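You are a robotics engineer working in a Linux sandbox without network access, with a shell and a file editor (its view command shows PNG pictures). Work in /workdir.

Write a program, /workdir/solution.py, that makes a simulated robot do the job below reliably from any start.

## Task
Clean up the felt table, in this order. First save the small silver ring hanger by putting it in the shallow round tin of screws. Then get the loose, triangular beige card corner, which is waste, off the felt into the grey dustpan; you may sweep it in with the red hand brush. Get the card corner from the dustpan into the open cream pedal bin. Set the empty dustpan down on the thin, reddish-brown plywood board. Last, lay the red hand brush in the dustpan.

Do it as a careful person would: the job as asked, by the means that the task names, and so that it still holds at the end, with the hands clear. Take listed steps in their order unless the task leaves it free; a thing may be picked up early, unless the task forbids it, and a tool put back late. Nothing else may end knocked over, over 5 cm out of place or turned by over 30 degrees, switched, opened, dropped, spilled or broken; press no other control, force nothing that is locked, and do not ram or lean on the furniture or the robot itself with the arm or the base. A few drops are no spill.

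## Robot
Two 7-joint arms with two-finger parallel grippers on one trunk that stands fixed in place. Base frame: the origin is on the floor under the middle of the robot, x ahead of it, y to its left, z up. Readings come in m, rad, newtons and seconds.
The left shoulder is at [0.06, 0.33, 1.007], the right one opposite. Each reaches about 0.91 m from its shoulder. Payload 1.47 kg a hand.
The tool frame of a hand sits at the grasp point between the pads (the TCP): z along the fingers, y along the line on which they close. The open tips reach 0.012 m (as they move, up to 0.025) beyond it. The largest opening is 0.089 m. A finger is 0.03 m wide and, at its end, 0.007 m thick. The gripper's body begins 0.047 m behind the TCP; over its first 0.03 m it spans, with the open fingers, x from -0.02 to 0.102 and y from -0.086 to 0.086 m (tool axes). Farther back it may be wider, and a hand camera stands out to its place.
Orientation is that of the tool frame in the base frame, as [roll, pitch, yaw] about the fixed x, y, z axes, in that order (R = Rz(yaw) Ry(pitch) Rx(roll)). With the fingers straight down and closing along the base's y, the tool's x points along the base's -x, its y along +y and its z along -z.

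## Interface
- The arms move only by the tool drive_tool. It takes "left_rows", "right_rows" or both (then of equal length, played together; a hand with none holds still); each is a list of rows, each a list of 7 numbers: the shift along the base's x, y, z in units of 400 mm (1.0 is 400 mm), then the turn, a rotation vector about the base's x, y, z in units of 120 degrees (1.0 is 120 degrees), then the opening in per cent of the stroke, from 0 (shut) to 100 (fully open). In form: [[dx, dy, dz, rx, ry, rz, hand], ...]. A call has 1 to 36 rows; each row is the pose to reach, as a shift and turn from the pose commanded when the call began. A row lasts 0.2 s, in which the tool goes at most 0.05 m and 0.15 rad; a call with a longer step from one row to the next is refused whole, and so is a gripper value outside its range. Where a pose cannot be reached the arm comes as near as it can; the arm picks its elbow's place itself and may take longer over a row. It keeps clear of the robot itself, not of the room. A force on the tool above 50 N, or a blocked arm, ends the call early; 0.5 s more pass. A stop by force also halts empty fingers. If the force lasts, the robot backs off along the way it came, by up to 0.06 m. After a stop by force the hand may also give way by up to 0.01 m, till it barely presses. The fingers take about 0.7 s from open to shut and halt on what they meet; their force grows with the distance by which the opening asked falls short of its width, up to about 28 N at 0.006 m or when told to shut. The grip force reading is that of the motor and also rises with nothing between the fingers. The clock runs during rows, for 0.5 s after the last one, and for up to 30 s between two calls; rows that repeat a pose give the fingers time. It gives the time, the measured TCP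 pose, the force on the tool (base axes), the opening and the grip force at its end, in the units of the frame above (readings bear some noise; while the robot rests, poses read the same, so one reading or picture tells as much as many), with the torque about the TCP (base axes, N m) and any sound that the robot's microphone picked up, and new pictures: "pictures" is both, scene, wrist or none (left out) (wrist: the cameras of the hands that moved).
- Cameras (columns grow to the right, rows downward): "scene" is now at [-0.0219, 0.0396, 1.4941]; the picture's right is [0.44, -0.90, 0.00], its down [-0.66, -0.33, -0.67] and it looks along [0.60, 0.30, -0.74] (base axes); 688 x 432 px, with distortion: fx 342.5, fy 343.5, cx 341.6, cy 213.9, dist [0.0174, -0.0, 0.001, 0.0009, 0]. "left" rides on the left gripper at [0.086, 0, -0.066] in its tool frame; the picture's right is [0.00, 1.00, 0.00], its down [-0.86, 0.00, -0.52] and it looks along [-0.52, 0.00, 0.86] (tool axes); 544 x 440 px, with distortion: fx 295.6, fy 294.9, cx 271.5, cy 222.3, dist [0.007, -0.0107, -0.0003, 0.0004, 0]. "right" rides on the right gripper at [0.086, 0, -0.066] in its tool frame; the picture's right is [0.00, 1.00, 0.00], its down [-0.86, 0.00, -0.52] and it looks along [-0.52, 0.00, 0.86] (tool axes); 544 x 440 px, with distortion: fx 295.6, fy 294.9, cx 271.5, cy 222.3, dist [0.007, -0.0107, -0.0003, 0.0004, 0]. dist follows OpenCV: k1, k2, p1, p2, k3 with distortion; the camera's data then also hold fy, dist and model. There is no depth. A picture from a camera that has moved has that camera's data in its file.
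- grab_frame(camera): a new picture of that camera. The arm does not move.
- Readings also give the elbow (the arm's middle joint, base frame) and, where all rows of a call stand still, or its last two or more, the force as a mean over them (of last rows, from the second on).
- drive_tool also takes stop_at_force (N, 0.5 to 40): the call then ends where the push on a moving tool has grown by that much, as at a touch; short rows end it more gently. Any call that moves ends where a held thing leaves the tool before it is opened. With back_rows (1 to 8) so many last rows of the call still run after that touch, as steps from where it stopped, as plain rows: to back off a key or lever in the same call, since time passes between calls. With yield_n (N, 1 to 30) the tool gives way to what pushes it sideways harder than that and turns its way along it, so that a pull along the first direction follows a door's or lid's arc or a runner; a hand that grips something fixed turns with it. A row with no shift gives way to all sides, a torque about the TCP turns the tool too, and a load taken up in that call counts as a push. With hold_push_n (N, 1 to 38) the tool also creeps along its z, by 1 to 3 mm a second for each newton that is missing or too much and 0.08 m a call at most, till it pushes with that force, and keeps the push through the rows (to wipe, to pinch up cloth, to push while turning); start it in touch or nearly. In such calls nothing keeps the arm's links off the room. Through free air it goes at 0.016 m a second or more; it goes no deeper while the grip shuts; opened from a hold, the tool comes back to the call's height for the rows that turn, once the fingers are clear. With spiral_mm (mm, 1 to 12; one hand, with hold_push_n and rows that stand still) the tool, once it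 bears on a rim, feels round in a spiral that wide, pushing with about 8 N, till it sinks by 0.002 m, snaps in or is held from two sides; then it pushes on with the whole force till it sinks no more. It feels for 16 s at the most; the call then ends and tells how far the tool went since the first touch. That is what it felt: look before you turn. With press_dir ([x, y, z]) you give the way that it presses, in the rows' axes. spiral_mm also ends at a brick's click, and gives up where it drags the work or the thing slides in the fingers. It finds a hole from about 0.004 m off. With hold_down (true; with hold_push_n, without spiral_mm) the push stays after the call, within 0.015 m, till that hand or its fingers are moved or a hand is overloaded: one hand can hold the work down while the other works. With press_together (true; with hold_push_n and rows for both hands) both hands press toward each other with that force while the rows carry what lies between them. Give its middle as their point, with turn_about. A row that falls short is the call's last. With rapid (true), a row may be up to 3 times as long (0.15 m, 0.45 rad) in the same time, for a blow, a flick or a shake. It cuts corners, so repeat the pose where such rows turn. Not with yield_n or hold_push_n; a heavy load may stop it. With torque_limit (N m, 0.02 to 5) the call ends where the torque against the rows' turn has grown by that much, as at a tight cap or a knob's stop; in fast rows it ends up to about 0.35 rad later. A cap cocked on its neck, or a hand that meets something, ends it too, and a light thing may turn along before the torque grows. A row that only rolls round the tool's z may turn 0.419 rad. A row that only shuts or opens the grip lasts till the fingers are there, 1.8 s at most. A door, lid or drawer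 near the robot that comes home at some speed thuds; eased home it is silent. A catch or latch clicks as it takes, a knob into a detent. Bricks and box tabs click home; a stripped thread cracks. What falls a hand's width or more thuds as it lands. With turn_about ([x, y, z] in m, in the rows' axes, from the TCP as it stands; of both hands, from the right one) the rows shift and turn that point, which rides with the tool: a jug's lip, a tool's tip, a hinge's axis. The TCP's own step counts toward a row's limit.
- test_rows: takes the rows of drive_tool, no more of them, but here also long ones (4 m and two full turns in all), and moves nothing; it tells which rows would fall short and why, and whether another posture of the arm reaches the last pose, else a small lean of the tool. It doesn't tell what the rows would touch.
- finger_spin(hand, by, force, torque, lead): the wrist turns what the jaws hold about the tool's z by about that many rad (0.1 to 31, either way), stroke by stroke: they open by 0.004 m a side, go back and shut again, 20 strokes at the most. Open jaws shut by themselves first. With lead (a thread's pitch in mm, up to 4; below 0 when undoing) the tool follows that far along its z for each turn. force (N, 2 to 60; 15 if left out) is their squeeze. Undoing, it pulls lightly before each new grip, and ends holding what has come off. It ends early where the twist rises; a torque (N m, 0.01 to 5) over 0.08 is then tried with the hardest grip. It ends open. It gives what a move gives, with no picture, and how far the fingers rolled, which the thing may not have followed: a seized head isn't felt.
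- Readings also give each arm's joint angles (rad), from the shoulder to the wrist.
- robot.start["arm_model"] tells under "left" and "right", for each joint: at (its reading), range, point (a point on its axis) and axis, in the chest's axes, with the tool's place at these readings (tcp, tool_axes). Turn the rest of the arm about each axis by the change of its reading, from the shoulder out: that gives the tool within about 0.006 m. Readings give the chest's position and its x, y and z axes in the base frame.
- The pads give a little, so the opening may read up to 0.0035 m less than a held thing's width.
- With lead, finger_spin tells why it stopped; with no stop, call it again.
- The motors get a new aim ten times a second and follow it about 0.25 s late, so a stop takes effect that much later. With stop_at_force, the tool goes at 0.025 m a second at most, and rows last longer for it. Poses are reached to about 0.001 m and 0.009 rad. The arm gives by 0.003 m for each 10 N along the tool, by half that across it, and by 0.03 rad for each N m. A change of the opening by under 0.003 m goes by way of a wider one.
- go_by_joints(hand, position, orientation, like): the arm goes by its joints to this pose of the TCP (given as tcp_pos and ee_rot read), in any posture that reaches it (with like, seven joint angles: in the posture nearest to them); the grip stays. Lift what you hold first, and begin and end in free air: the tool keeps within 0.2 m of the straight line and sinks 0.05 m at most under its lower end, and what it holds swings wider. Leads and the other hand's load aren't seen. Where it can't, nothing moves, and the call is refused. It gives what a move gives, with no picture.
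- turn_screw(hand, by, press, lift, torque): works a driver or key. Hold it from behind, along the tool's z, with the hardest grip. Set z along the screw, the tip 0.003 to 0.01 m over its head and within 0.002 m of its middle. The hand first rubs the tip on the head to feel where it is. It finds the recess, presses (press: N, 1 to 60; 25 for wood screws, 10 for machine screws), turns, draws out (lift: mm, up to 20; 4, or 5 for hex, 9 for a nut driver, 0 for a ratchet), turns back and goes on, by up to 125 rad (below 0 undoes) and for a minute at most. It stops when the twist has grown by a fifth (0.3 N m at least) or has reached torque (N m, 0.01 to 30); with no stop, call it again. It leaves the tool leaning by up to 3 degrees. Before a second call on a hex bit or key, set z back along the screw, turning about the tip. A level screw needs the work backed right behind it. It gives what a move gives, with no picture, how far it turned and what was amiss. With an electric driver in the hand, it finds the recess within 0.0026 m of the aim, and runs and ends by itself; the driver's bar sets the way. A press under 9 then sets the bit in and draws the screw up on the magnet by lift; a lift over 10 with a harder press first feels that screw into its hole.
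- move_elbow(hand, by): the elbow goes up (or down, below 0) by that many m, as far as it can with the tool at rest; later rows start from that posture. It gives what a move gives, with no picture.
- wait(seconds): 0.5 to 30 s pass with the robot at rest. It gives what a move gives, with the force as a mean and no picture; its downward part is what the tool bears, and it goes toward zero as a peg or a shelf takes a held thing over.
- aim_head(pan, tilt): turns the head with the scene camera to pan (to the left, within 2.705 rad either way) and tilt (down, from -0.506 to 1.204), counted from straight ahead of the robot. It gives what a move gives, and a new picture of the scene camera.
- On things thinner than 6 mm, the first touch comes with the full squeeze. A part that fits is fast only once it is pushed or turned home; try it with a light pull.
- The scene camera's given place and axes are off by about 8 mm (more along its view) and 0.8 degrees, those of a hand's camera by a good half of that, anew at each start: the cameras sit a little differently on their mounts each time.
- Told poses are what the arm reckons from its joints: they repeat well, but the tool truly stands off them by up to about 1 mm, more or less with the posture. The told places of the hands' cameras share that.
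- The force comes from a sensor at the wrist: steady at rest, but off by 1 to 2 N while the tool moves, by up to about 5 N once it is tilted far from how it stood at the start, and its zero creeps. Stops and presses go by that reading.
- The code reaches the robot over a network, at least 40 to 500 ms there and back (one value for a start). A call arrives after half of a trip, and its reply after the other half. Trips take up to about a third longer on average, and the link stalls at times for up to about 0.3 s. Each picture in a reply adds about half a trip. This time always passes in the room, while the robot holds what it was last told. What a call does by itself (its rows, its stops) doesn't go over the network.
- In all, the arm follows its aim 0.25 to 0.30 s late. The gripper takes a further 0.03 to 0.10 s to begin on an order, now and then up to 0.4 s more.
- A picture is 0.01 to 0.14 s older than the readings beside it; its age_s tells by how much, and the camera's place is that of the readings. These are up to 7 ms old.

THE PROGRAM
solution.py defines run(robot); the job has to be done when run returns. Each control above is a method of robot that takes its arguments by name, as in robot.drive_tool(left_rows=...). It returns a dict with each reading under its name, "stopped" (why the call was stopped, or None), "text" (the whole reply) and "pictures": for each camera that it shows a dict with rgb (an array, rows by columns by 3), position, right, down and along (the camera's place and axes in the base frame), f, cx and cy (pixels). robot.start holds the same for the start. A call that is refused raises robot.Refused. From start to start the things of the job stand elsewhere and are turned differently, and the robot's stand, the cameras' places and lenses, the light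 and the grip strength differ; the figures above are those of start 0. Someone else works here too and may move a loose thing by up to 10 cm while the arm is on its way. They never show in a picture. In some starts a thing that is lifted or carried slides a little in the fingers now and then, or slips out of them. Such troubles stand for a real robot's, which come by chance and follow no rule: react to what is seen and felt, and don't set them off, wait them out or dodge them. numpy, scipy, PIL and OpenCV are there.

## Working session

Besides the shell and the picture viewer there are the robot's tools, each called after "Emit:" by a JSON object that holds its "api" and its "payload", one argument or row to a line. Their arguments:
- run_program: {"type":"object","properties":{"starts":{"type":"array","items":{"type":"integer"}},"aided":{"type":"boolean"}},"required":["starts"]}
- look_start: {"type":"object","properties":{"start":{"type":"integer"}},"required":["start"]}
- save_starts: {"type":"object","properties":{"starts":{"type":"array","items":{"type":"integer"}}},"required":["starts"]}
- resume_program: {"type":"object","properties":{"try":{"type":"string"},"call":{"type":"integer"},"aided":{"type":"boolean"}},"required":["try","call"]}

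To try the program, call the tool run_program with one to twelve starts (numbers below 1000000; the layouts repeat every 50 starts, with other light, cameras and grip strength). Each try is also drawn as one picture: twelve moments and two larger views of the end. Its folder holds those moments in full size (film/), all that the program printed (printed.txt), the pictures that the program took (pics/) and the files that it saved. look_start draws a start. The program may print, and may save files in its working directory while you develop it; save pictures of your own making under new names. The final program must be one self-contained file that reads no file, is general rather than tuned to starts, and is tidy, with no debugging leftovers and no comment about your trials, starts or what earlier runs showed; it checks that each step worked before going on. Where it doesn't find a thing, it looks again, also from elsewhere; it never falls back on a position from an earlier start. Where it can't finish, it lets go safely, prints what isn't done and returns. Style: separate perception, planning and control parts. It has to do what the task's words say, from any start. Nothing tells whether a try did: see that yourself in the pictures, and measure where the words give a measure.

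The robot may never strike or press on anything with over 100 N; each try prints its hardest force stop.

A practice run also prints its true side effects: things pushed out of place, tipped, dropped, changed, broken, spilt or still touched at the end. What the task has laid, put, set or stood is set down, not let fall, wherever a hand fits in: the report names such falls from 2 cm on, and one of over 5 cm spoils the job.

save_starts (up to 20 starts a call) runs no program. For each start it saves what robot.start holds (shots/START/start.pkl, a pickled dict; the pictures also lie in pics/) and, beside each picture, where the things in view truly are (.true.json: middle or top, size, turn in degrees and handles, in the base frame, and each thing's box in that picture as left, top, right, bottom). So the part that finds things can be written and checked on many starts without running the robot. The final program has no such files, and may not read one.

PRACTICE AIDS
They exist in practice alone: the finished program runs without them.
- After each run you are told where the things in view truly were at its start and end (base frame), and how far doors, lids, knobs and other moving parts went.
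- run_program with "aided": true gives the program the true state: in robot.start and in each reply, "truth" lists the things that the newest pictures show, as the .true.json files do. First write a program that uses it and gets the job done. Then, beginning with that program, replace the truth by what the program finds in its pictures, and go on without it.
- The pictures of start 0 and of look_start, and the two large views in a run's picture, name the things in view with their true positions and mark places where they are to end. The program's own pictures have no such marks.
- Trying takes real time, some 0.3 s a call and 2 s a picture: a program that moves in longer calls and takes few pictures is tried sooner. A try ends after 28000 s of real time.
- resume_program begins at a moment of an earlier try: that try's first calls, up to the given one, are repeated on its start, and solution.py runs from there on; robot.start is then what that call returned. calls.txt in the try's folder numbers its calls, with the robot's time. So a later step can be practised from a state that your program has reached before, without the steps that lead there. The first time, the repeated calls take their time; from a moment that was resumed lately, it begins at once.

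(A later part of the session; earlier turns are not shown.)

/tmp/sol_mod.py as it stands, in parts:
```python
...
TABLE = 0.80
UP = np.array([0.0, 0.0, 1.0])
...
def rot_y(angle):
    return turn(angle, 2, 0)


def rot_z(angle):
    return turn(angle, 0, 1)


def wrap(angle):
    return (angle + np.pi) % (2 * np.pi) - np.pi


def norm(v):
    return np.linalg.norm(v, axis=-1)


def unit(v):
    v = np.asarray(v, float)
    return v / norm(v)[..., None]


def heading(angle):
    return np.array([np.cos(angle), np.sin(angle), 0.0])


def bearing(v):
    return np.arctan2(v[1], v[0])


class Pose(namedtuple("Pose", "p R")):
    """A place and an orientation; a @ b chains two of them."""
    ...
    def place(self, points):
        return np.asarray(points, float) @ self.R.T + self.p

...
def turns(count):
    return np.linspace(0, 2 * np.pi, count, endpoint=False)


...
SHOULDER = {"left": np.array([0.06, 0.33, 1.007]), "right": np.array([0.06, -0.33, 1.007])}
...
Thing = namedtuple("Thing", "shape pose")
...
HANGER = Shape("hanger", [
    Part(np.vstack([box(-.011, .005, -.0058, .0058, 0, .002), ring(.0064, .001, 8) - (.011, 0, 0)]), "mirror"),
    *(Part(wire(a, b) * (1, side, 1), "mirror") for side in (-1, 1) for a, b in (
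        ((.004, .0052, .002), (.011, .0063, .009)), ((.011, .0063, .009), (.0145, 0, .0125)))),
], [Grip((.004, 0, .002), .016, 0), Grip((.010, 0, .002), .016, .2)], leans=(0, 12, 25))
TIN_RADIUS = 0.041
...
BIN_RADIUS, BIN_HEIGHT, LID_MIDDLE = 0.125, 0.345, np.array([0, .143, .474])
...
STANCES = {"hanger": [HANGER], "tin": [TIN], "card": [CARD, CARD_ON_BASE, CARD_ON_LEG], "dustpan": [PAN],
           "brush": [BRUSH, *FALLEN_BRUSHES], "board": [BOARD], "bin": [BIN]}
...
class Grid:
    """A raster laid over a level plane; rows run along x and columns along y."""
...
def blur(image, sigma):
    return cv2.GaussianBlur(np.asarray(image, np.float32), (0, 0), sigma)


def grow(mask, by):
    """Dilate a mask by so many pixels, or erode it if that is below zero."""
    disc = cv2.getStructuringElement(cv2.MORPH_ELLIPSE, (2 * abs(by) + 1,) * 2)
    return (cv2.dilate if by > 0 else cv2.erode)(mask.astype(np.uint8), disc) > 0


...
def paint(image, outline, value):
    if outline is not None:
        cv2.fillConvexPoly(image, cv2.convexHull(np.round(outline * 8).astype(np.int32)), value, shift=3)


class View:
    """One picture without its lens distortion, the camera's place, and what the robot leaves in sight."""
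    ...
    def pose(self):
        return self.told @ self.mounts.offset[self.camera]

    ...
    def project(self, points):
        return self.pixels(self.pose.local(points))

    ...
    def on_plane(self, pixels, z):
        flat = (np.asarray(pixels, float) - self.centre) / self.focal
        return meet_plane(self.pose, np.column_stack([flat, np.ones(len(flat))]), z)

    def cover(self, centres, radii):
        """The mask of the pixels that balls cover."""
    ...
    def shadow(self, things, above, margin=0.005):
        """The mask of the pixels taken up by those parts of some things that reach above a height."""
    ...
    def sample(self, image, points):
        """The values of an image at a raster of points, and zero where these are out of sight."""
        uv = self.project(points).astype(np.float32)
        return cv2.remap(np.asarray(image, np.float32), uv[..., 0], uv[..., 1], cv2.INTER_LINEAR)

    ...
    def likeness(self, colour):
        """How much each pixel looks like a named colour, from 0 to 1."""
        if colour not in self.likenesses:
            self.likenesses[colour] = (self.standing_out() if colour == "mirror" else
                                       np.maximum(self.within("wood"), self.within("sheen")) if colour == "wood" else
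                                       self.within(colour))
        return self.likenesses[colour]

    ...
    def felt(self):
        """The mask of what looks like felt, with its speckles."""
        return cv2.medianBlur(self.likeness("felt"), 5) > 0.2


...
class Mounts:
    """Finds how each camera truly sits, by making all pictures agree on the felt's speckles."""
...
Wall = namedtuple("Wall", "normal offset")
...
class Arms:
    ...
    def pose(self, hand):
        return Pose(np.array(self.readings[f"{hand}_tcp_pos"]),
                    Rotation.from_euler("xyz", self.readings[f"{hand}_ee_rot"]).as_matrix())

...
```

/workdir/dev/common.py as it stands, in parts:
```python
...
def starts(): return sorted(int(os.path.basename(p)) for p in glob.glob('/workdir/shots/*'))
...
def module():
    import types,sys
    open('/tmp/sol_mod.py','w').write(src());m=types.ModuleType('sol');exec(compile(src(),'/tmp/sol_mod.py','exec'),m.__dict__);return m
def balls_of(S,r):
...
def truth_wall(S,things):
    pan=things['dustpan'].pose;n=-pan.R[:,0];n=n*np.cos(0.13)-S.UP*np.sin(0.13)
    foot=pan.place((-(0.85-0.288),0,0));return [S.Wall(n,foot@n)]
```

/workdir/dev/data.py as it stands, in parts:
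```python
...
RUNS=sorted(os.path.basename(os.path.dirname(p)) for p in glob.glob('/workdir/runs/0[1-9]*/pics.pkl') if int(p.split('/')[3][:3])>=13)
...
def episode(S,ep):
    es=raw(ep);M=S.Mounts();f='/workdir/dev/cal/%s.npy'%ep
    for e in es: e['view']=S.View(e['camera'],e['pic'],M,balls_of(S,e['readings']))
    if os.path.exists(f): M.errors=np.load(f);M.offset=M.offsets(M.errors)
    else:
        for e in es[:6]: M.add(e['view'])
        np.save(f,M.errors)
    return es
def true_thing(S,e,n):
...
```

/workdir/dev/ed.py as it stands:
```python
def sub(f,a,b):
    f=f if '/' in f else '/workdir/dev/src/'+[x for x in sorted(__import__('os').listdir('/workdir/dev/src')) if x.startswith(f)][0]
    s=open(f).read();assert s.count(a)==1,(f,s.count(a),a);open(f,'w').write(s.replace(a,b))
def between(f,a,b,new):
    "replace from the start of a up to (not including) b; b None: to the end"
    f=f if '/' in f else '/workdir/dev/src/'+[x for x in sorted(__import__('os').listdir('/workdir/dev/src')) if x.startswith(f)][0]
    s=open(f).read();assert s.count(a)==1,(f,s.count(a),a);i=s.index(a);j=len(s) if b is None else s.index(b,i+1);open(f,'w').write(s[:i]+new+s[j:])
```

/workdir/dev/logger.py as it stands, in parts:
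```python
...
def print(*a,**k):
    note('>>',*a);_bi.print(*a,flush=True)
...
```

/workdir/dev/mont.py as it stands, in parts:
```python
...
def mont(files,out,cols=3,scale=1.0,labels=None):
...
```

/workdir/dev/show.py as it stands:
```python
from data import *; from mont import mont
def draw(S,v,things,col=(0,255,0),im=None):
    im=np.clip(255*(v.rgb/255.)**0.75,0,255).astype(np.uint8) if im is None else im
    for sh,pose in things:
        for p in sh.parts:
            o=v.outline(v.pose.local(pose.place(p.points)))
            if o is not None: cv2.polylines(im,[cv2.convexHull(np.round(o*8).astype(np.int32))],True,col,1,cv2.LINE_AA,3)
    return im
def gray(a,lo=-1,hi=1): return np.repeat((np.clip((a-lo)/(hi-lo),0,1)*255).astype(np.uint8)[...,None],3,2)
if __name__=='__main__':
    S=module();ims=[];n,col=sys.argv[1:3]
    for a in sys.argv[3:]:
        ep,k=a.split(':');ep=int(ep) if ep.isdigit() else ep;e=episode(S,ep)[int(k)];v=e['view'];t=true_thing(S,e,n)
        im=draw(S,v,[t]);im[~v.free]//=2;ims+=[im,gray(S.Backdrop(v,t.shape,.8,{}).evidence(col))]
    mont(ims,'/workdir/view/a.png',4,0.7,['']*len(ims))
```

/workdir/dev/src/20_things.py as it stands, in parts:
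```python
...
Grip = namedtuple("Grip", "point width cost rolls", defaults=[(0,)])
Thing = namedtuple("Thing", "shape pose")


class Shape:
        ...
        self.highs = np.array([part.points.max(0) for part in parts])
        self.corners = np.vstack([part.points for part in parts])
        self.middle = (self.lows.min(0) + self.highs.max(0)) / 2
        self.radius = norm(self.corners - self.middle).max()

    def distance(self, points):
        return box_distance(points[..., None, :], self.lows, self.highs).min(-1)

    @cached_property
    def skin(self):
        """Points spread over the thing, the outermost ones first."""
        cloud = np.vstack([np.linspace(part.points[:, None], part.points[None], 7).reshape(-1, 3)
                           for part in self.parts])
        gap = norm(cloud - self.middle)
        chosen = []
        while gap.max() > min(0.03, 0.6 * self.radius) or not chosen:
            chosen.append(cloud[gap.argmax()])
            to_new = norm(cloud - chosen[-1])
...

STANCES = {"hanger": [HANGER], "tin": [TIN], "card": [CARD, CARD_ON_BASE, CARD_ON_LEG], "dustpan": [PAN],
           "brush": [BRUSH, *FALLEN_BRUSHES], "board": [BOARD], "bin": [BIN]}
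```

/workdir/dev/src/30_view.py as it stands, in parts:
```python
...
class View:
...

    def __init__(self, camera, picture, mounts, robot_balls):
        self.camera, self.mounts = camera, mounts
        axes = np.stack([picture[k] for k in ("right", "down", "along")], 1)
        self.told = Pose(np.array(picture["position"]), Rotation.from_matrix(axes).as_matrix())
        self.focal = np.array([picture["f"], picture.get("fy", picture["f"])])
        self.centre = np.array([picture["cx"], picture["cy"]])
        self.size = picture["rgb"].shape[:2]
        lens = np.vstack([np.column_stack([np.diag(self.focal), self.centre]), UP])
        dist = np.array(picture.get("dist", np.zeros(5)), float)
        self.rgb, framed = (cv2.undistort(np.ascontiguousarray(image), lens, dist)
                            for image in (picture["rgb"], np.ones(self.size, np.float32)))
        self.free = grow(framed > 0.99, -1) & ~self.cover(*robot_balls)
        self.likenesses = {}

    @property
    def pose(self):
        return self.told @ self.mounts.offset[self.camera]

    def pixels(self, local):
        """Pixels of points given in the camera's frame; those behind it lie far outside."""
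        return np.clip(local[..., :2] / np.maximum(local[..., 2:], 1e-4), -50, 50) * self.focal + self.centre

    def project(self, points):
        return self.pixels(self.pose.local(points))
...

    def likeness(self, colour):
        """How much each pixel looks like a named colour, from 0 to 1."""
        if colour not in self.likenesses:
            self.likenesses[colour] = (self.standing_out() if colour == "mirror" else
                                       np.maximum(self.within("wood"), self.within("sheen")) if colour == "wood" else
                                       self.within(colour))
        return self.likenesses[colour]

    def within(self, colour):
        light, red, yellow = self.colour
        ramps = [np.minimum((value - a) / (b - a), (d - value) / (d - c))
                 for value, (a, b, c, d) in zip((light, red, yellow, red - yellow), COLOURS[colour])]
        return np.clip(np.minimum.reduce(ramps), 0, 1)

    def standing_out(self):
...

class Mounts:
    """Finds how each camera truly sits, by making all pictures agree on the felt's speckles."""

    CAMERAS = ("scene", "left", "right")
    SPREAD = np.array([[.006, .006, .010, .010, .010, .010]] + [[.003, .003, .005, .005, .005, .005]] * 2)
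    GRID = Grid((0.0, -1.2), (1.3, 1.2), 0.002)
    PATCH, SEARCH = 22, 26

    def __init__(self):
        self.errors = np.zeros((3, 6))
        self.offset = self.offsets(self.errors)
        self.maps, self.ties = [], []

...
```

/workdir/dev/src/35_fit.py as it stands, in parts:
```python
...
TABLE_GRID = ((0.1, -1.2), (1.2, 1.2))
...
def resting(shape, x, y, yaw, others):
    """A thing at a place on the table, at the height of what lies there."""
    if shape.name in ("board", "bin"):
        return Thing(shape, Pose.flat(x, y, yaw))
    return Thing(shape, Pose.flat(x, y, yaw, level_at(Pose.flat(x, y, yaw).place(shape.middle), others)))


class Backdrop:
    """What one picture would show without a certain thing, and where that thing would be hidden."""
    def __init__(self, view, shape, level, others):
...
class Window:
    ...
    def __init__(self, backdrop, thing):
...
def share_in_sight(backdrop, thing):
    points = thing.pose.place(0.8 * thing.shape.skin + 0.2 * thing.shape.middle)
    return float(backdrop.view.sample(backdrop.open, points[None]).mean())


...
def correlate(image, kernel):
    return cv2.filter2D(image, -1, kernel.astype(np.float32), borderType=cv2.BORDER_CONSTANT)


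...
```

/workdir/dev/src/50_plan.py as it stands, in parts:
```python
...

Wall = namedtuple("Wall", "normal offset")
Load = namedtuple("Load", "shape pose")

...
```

View /workdir/view/a.png

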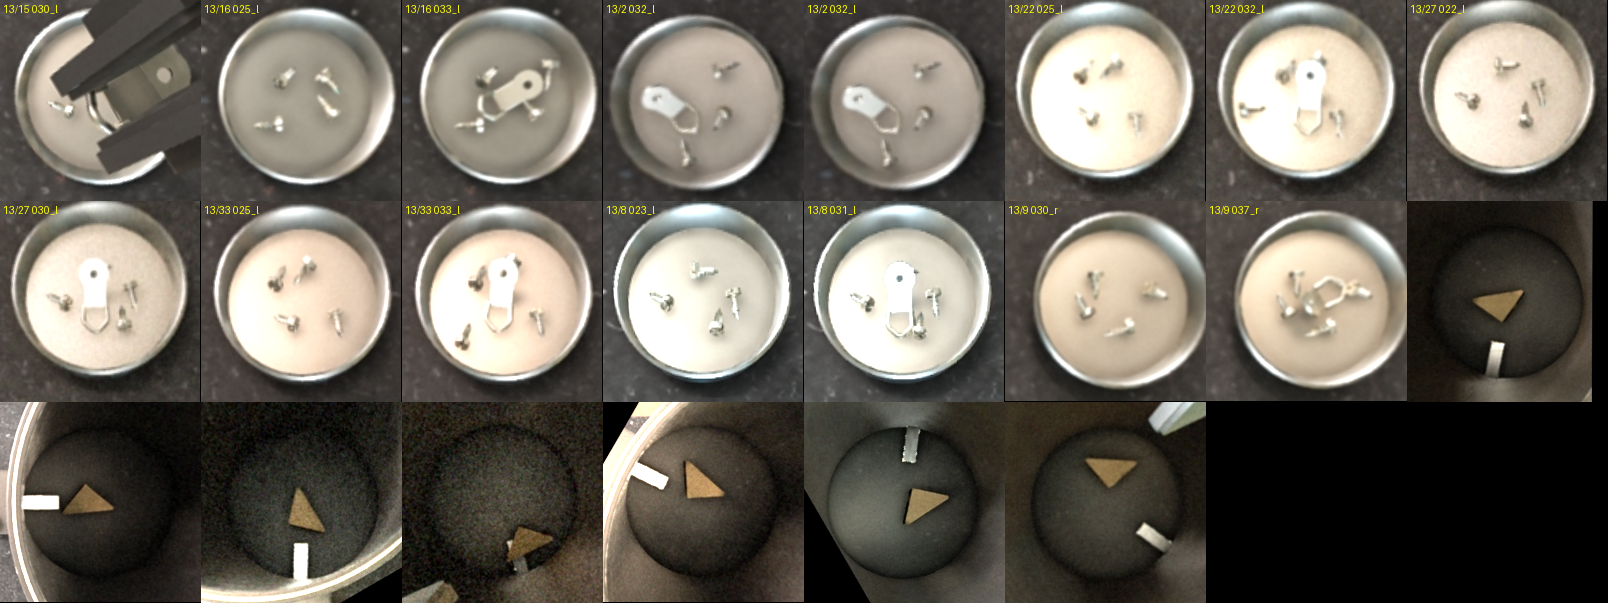

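```bash
cd /workdir/dev; python3 - <<'E'
from ed import *
between('30','    def __init__(self, camera, picture','    @property\n    def pose','''    def __init__(self, camera, picture, cameras, robot_balls, things=(), carried=()):
        self.camera, self.cameras = camera, cameras
        axes = np.stack([picture[k] for k in ("right", "down", "along")], 1)
        self.told = Pose(np.array(picture["position"]), Rotation.from_matrix(axes).as_matrix())
        self.focal = np.array([picture["f"], picture.get("fy", picture["f"])])
        self.centre = np.array([picture["cx"], picture["cy"]])
        self.size = picture["rgb"].shape[:2]
        lens = np.vstack([np.column_stack([np.diag(self.focal), self.centre]), UP])
        dist = np.array(picture.get("dist", np.zeros(5)), float)
        self.rgb, framed = (cv2.undistort(np.ascontiguousarray(image), lens, dist)
                            for image in (picture["rgb"], np.ones(self.size, np.float32)))
        self.free = grow(framed > 0.99, -1) & ~self.cover(*robot_balls) & ~self.shadow(carried, 0, 0.008)
        self.colour = self.against_felt(self.free & ~self.shadow(things, 0))
        self.likenesses = {}

''')
sub('30','self.mounts.offset[self.camera]','self.cameras.offset[self.camera]')
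between('30','    @cached_property\n    def colour','    def likeness(self','''    def against_felt(self, bare):
        """Logarithms of brightness, red over green and green over blue, all taken from the felt's."""
        r, g, b = np.moveaxis(np.log(blur(self.rgb, 0.6) + 5), 2, 0)
        colour = np.stack([(r + 2 * g + b) / 4, blur(r - g, 0.7), blur(g - b, 0.7)])
        rows, cols = (a.ravel() for a in np.mgrid[0:self.size[0]:6, 0:self.size[1]:6])
        spots = self.on_plane(np.stack([cols, rows], 1), TABLE)
        near = bare[rows, cols] & (spots[:, 0] > 0.15) & (norm(spots[:, :2]) < 1.2)
        values = colour[:, rows, cols].T
        usual, leeway = self.cameras.felt.get(self.camera, np.array([np.log(52), 0.03, 0.03])), 0.07
        if self.camera not in self.cameras.felt:
            leeway = 0.22
        values = values[near & (abs(values[:, 1:] - usual[1:]).max(1) < leeway) & (abs(values[:, 0] - usual[0]) < 0.8)]
        if len(values) >= 80:
            darkest = values[values[:, 0] <= np.percentile(values[:, 0], 40)]
            off = abs(values - np.median(darkest, 0)) / (0.5, 0.06, 0.06)
            usual = np.median(values[off.max(1) <= max(1, off.max(1).min())], 0)
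            self.cameras.felt.setdefault(self.camera, usual)
        return colour - usual.astype(np.float32)[:, None, None]

''')
sub('30','''        return np.clip(np.minimum.reduce(ramps), 0, 1)
''','''        glare = 0.8 * (colour in ("cream", "steel", "grey", "sheen")) * (self.rgb.min(2) > 235)
        return np.clip(np.minimum.reduce(ramps), glare, 1).astype(np.float32)
''')
sub('30','class Mounts:','class Cameras:')
sub('30','''self.maps, self.ties = [], []''','''self.felt, self.maps, self.ties = {}, [], []''')
sub('/workdir/dev/data.py','S.Mounts()','S.Cameras()')
sub('/workdir/dev/data.py',"""    for e in es: e['view']=S.View(e['camera'],e['pic'],M,balls_of(S,e['readings']))
""","""    for e in es:
        th=[true_thing(S,e,n) for n in S.STANCES if resting(e,n)] if e['stage']!='survey' else [];carried=[]
        if e['load']:
            h,n,p,R=e['load'];r=e['readings'];tool=S.Pose(np.array(r[h+'_tcp_pos']),S.Rotation.from_euler('xyz',r[h+'_ee_rot']).as_matrix());carried=[S.Thing(S.STANCES[n][0],tool@S.Pose(p,R))]
        e['view']=S.View(e['camera'],e['pic'],M,balls_of(S,e['readings']),th,carried)
""")
open('/workdir/dev/src/35_fit.py','a').write('''

def edge_field(image, faint):
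    """The direction of the edges in an image as two rasters; edges fainter than a level count less."""
    gx, gy = (cv2.Sobel(blur(image, 0.8), cv2.CV_32F, k, 1 - k) / 8 for k in (0, 1))
    strength = gx * gx + gy * gy + faint ** 2
    return (gx * gx - gy * gy) / strength, 2 * gx * gy / strength


def hanger_in_tin(view, tin):
    """How well the hanger's outline matches the edges within the tin in a close picture, up to 1."""
    cell, half = 0.0007, 30
    points = Grid(tin.pose.p - TIN_RADIUS, tin.pose.p + TIN_RADIUS, cell).points(tin.pose.p[2] + 0.005)
    off_middle = norm((points - tin.pose.p)[..., :2])
    inside = (off_middle < TIN_RADIUS - 0.006) * (view.sample(grow(view.free, -2), points) > 0.99)
    edges = [field * inside for field in edge_field(view.sample(view.colour[0], points), 0.012)]
    best = 0.0
    for yaw, pitch in product(turns(36), (0, 0.4, 0.8)):
        plan = np.zeros((2 * half + 1,) * 2, np.uint8)
        for part in HANGER.parts:
            paint(plan, (part.points @ (rot_z(yaw) @ rot_y(pitch)).T)[:, 1::-1] / cell + half, 1)
        wanted = edge_field(plan, 0.2)
        score = sum(correlate(field, kernel) for field, kernel in zip(edges, wanted)) / np.hypot(*wanted).sum()
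        best = max(best, score[off_middle < TIN_RADIUS - 0.012].max())
    return best


def card_in_bin(view, bin_):
    """The area of the largest beige patch on the bin's floor, in a picture taken from above."""
    cell = 0.002
    points = Grid(bin_.pose.p - BIN_RADIUS, bin_.pose.p + BIN_RADIUS, cell).points(TABLE + 0.04)
    at_mouth = points + (view.pose.p - points) * (BIN_HEIGHT - 0.04) / (view.pose.p[2] - TABLE - 0.04)
    inside = np.maximum(*(norm((p - bin_.pose.p)[..., :2]) for p in (points, at_mouth))) < BIN_RADIUS - 0.012
    inside &= view.sample(view.free, points) > 0.99
    if not inside.any():
        return 0.0
    light, red, yellow = (blur(view.sample(channel, points), 1.5) for channel in view.colour)
    beige = inside & (red + yellow > np.median((red + yellow)[inside]) + 0.12) & (light > np.median(light[inside]) + 0.1)
    areas = cv2.connectedComponentsWithStats(grow(grow(beige, -2), 2).astype(np.uint8))[2][1:, cv2.CC_STAT_AREA]
    return areas.max(initial=0) * cell ** 2
''')
E
cat > tver.py <<'E'
from data import *
S=module()
for ep in sys.argv[1:] or RUNS[:8]:
    es=episode(S,ep);o=ep+' tin:'
    for e in es:
        v=e['view'];t=true_thing(S,e,'tin')
        if t and np.linalg.norm(v.pose.p-t.pose.p)<.42 and S.share_in_sight(S.Backdrop(v,t.shape,.8,{}),t)>.6:
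            h=true_thing(S,e,'hanger');inside=np.linalg.norm(h.pose.p-t.pose.p)<.04 and not(e['load'] and e['load'][1]=='hanger')
            o+=' %s%.2f(%.2f)'%('+' if inside else '-',S.hanger_in_tin(v,t),np.linalg.norm(v.pose.p-t.pose.p))
    o+=' bin:'
    for e in es:
        if e['stage'][1:]==('card','bin') and e['stage'][0] in('put','done') and e['camera']!='scene': o+=' %s%.0f'%('+' if e['stage'][0]=='done' else '-',1e6*S.card_in_bin(e['view'],true_thing(S,e,'bin')))
    print(o)
E
OMP_NUM_THREADS=1 timeout 500 python3 tver.py; rm cal/*; OMP_NUM_THREADS=1 timeout 500 python3 data.py >/dev/null;  OMP_NUM_THREADS=1 timeout 550 python3 tfind.py bin,card,tin 9 15 28 38
```

```text
013_start15 tin: +0.40(0.42) bin:
013_start16 tin: -0.36(0.25) -0.35(0.18) +0.70(0.24) +0.71(0.23) +0.72(0.22) bin: -0 -0 +2180
013_start2 tin: +0.61(0.33) bin: -0 -0 +2436
013_start22 tin: -0.34(0.25) -0.38(0.18) +0.55(0.25) bin: -0 -0 +2204
013_start27 tin: -0.35(0.24) -0.34(0.17) +0.55(0.24) +0.50(0.40) +0.48(0.40) +0.44(0.40) +0.52(0.40) bin: -0 -0 +1584
013_start33 tin: -0.37(0.24) -0.36(0.18) +0.52(0.24) +0.54(0.37) +0.46(0.37) bin: -0 -0 +2208
013_start8 tin: -0.36(0.23) -0.36(0.17) +0.55(0.23) bin: -0 -0 +1788
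013_start9 tin: -0.37(0.24) +0.44(0.24) +0.56(0.25) +0.58(0.25) bin: -0 -0 +2088
== bin time 0.5 missed []
 err mm [ 5.96 12.8  13.94] deg [ 2.23 16.84 23.  ] fill [0.86 0.87 0.93] clear [0.47 0.51 0.61]
  bad 28 [    1.79   -23.   21394.15     0.86     0.61     0.8 ]
== card time 0.8 missed []
 err mm [ 4.29 12.42 15.8 ] deg [1.19 2.86 3.5 ] fill [0.81 0.83 0.9 ] clear [0.81 0.85 0.95]
  bad 9 [ 15.8   -3.5  149.34   0.81   0.81   1.  ]
  false 38 [492.51 -56.87 735.84   0.85   0.61   1.     0.76  -0.31]
  false 38 [1069.3   -91.25  463.24    0.98    0.46    1.      0.27    0.83]
  false 15 [1107.78   73.    903.09    0.96    0.46    1.      0.41    0.68]
== tin time 0.3 missed []
 err mm [ 6.2  15.82 19.61] deg [0. 0. 0.] fill [0.81 0.81 0.82] clear [0.86 0.9  0.99]
  bad 9 [ 19.61  -0.   210.82   0.81   0.86   1.  ]
  false 28 [199.4    0.   847.56   0.68   0.96   1.     0.67   0.  ]
  false 15 [174.99   0.   439.49   0.67   0.94   1.     0.86  -0.14]
  false 38 [169.66  -0.   157.89   0.55   0.9    1.     0.72  -0.  ]
```

```bash
cd /workdir/dev; python3 - <<'E'
from ed import *
sub('50','Wall = namedtuple("Wall", "normal offset")\n','')
sub('20','Thing = namedtuple("Thing", "shape pose")\n','Thing = namedtuple("Thing", "shape pose")\nWall = namedtuple("Wall", "normal offset")\n')
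sub('20','STANCES = {','FRAME_LEAN = 0.13\n\nSTANCES = {')
open('/workdir/dev/src/35_fit.py','a').write('''

def frame_foot(view, things):
    """Points of the table at which the felt runs up to something golden."""
    points = Grid(*TABLE_GRID, 0.005).points(TABLE)
    before = points + unit((view.pose.p - points) * [1, 1, 0]) * 0.03
    in_sight = view.free & ~view.shadow(things.values(), 0)
    gold = view.sample(view.likeness("gold") * in_sight, points) > 0.4
    gold_before = view.sample(grow(view.likeness("gold") > 0.4, 1), before) > 0.1
    felt_before = view.sample(view.felt & in_sight, before) > 0.9
    return points[gold & felt_before & ~gold_before & (norm(points - things["bin"].pose.p) < 0.95)][:, :2]


def find_frame(views, things):
    """The face of the big gold frame that leans at the side of the table; None if it is not seen."""
    points = np.vstack([frame_foot(view, things) for view in views])
    inner = np.array([things["bin"].pose.p, *SHOULDER.values()])[:, :2]
    best = (7, None, None)
    for angle in turns(360):
        normal = heading(angle)[:2]
        out, along = points @ normal, points @ heading(angle + np.pi / 2)[:2]
        for offset in np.arange((inner @ normal).max() + 0.1, inner[0] @ normal + 0.6, 0.008):
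            support = len(np.unique(along[abs(out - offset) < 0.008] // 0.02))
            if support > best[0]:
                best = (support, normal, offset)
    _, normal, offset = best
    if normal is None:
        return None
    foot = points[abs(points @ normal - offset) < 0.02]
    fitted = np.linalg.svd(foot - foot.mean(0), full_matrices=False)[2][1]
    normal = np.append(fitted * np.sign(fitted @ normal) * np.cos(FRAME_LEAN), -np.sin(FRAME_LEAN))
    return Wall(normal, np.append(foot.mean(0), TABLE) @ normal - 0.012)
''')
E
cat > twall.py <<'E'
from data import *
S=module()
for ep in starts()+RUNS[:8]:
    es=[e for e in episode(S,ep) if e['stage']=='survey'];T={n:true_thing(S,es[0],n) for n in S.STANCES};T={n:t for n,t in T.items() if t};t0=time.time()
    w=S.find_frame([e['view'] for e in es],T);W=truth_wall(S,T)[0];p=T['dustpan'].pose.place((-.562,.35,0))
    print(ep,'none' if w is None else '%.0fdeg %.0fmm'%(np.degrees(S.wrap(S.bearing(w.normal)-S.bearing(W.normal))),1000*(w.offset-p@w.normal)),end=' | ',flush=True)
print(time.time()-t0)
E
OMP_NUM_THREADS=1 timeout 500 python3 twall.py
```

```text
0 none | 1 none | 2 none | 3 none | 4 none | 5 none | 6 none | 7 none | 8 none | 9 none | 10 none | 11 none | 12 none | 13 none | 14 none | 15 none | 16 none | 17 none | 18 none | 19 none | 20 none | 21 none | 22 -0deg -5mm | 23 none | 24 -1deg 12mm | 25 none | 26 none | 27 -1deg -7mm | 28 none | 29 none | 30 none | 31 none | 32 none | 33 none | 34 none | 35 none | 36 none | 37 0deg -12mm | 38 none | 39 none | 013_start15 none | 013_start16 none | 013_start2 none | 013_start22 -0deg -1mm | 013_start27 -0deg 0mm | 013_start33 -1deg 2mm | 013_start8 none | 013_start9 none | 0.23877501487731934
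```

```bash
cd /workdir/dev; python3 - <<'E'
from show import *
S=module();ims=[]
for ep,k in (('013_start2',3),('013_start9',3),('013_start15',3),('013_start8',3),('013_start16',3),('013_start22',3)):
    es=episode(S,ep);e=es[k];v=e['view'];T={n:true_thing(S,e,n) for n in S.STANCES if n in e['T']}
    im=draw(S,v,[]);im[~v.free]//=2;g=v.likeness('gold')>.4;im[g]=(255,0,255)
    for p in S.frame_foot(v,T): cv2.circle(im,tuple(v.project(np.append(p,.8)).astype(int)),1,(0,255,0),-1)
    P=T['dustpan'].pose.place([(-.562,y,0) for y in np.arange(-.2,.9,.05)])
    for p in v.project(P): cv2.circle(im,tuple(p.astype(int)),2,(0,255,255),-1)
    ims.append(im)
mont(ims,'/workdir/view/a.png',3,0.9,['']*9)
E
```

```text
(no output)
```

View /workdir/view/a.png

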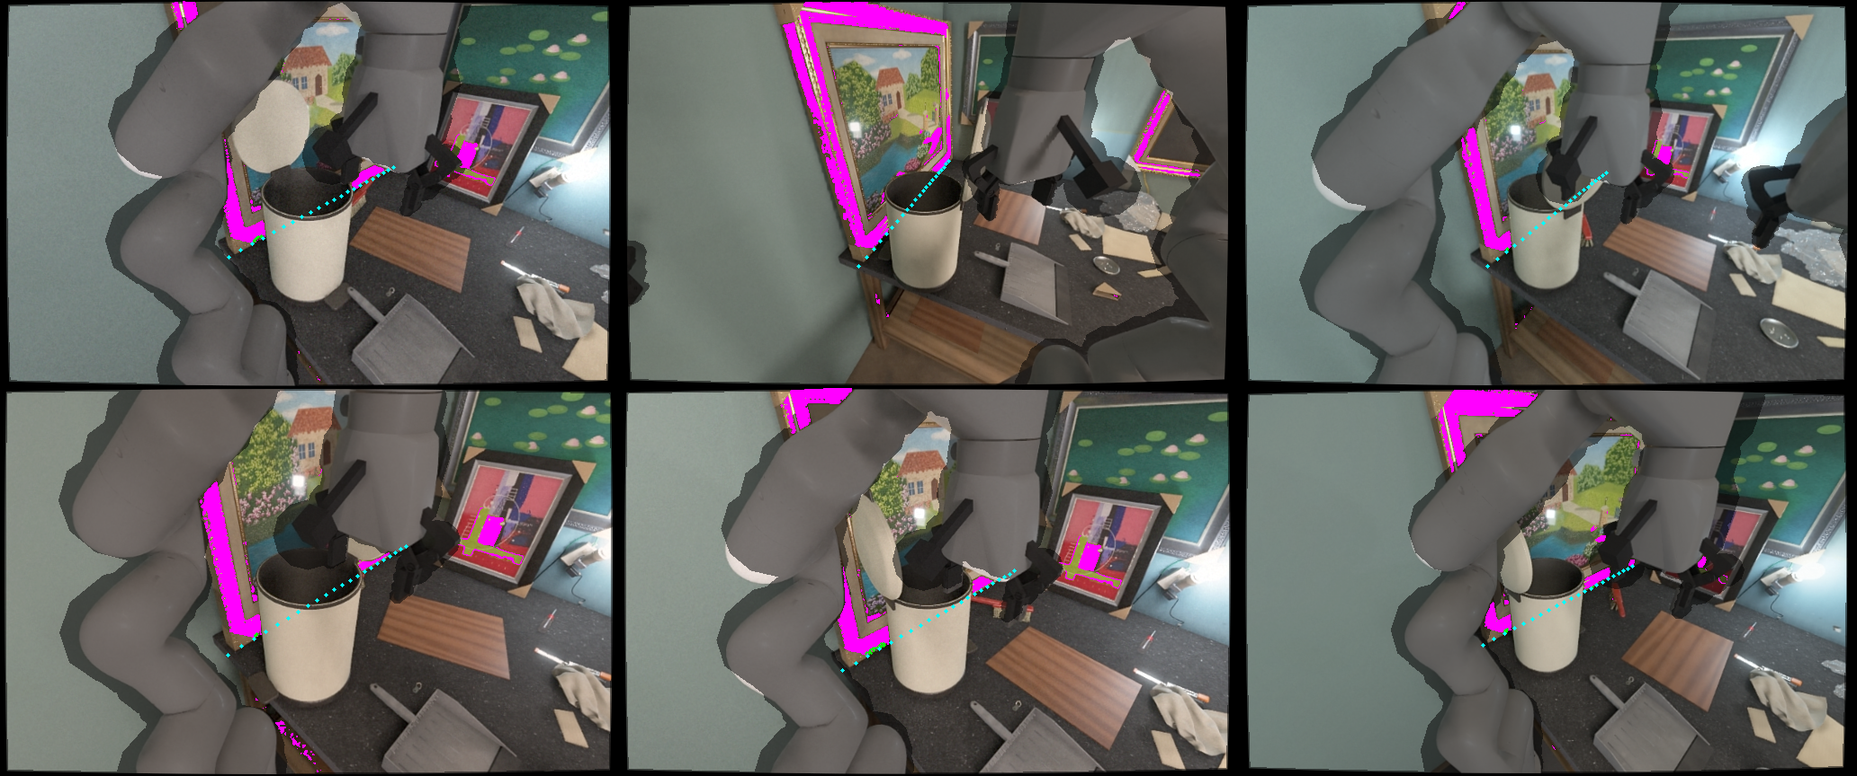

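```bash
cd /workdir/dev; python3 - <<'E'
from ed import *
between('35','def frame_foot',None,'''def table_front(views, things):
    """The table's front edge: the level direction from it across the table, and its offset that way."""
    grid = Grid((-0.1, -1.0), (0.8, 1.0), 0.005)
    points, rise = grid.points(TABLE), 0.0
    for view in views:
        in_sight = grow(view.sample(view.free & ~view.shadow(things.values(), 0), points) > 0.99, -3)
        felt = blur(view.sample(view.felt, points), 1.0)
        rise = rise + np.stack([cv2.Sobel(felt, cv2.CV_32F, k, 1 - k) * in_sight for k in (0, 1)], -1)
    edge = norm(rise) > 0.5
    points, rise = points[edge][:, :2], rise[edge]
    best = (-np.inf, None, None)
    for across in map(heading, np.radians(np.arange(-70, 70.1, 0.5))):
        votes, offsets = np.histogram(points @ across[:2], np.arange(-0.1, 0.55, 0.005), weights=rise @ across[:2])
        votes = np.convolve(votes, (1, 2, 1), "same")
        best = max(best, (votes.max(), across, offsets[votes.argmax()]), key=lambda entry: entry[0])
    return best[1:]


def find_frame(views, things, front):
    """The face of the big gold frame that leans at the table's end; None if its foot is not seen."""
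    (across, edge), bin_ = front, things["bin"].pose.p
    points = Grid(*TABLE_GRID, 0.005).points(TABLE)
    gold = np.zeros(points.shape[:2], bool)
    for view in views:
        seen = view.sample(view.likeness("gold") * (view.free & ~view.shadow(things.values(), 0)), points) > 0.4
        gold |= grow(grow(seen, -1), 1)
    points = points[gold & (points @ across > edge + 0.03) & (points @ across < edge + 0.85)]
    gaps = []
    for side in (1, -1):
        beyond = np.sort((points - bin_) @ np.cross(UP, across) * side)
        gaps += [(gap, side) for gap in beyond[beyond > 0.1][20:21] if gap < 0.55]
    if not gaps:
        return None
    gap, side = min(gaps)
    outward = side * np.cross(UP, across)
    normal = outward * np.cos(FRAME_LEAN) - UP * np.sin(FRAME_LEAN)
    return Wall(normal, (bin_ + (gap - 0.015) * outward) @ normal)
''')
sub('/workdir/dev/twall.py',"w=S.find_frame([e['view'] for e in es],T)","V=[e['view'] for e in es];F=S.table_front(V,T);w=S.find_frame(V,T,F)")
sub('/workdir/dev/twall.py',"print(ep,","print(ep,'%.0f'%(1000*(T['dustpan'].pose.p@F[0]-F[1])),")
E
OMP_NUM_THREADS=1 timeout 500 python3 twall.py
```

```text
0 210 0deg 0mm | 1 207 0deg 4mm | 2 200 0deg 1mm | 3 205 0deg -5mm | 4 205 0deg 10mm | 5 207 0deg 9mm | 6 205 0deg 5mm | 7 205 0deg 20mm | 8 205 0deg 10mm | 9 200 0deg -16mm | 10 205 0deg 10mm | 11 207 0deg 9mm | 12 200 0deg -5mm | 13 200 0deg 11mm | 14 205 0deg 10mm | 15 211 1deg 12mm | 16 202 0deg -2mm | 17 200 0deg 5mm | 18 210 0deg 5mm | 19 202 0deg 5mm | 20 200 0deg -5mm | 21 200 0deg -5mm | 22 200 0deg -5mm | 23 202 0deg 3mm | 24 207 0deg 18mm | 25 210 0deg 0mm | 26 205 0deg -0mm | 27 205 0deg 0mm | 28 200 0deg 5mm | 29 205 0deg 0mm | 30 210 0deg 0mm | 31 210 0deg 11mm | 32 202 0deg -2mm | 33 205 0deg -0mm | 34 205 0deg -5mm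 | 35 200 1deg 9mm | 36 200 0deg 10mm | 37 210 0deg -10mm | 38 207 0deg 4mm | 39 201 0deg 13mm | 013_start15 211 1deg 12mm | 013_start16 205 0deg 0mm | 013_start2 205 0deg 1mm | 013_start22 205 0deg 5mm | 013_start27 205 0deg 5mm | 013_start33 205 0deg 5mm | 013_start8 210 0deg 5mm | 013_start9 215 0deg -16mm | 0.18790793418884277
```

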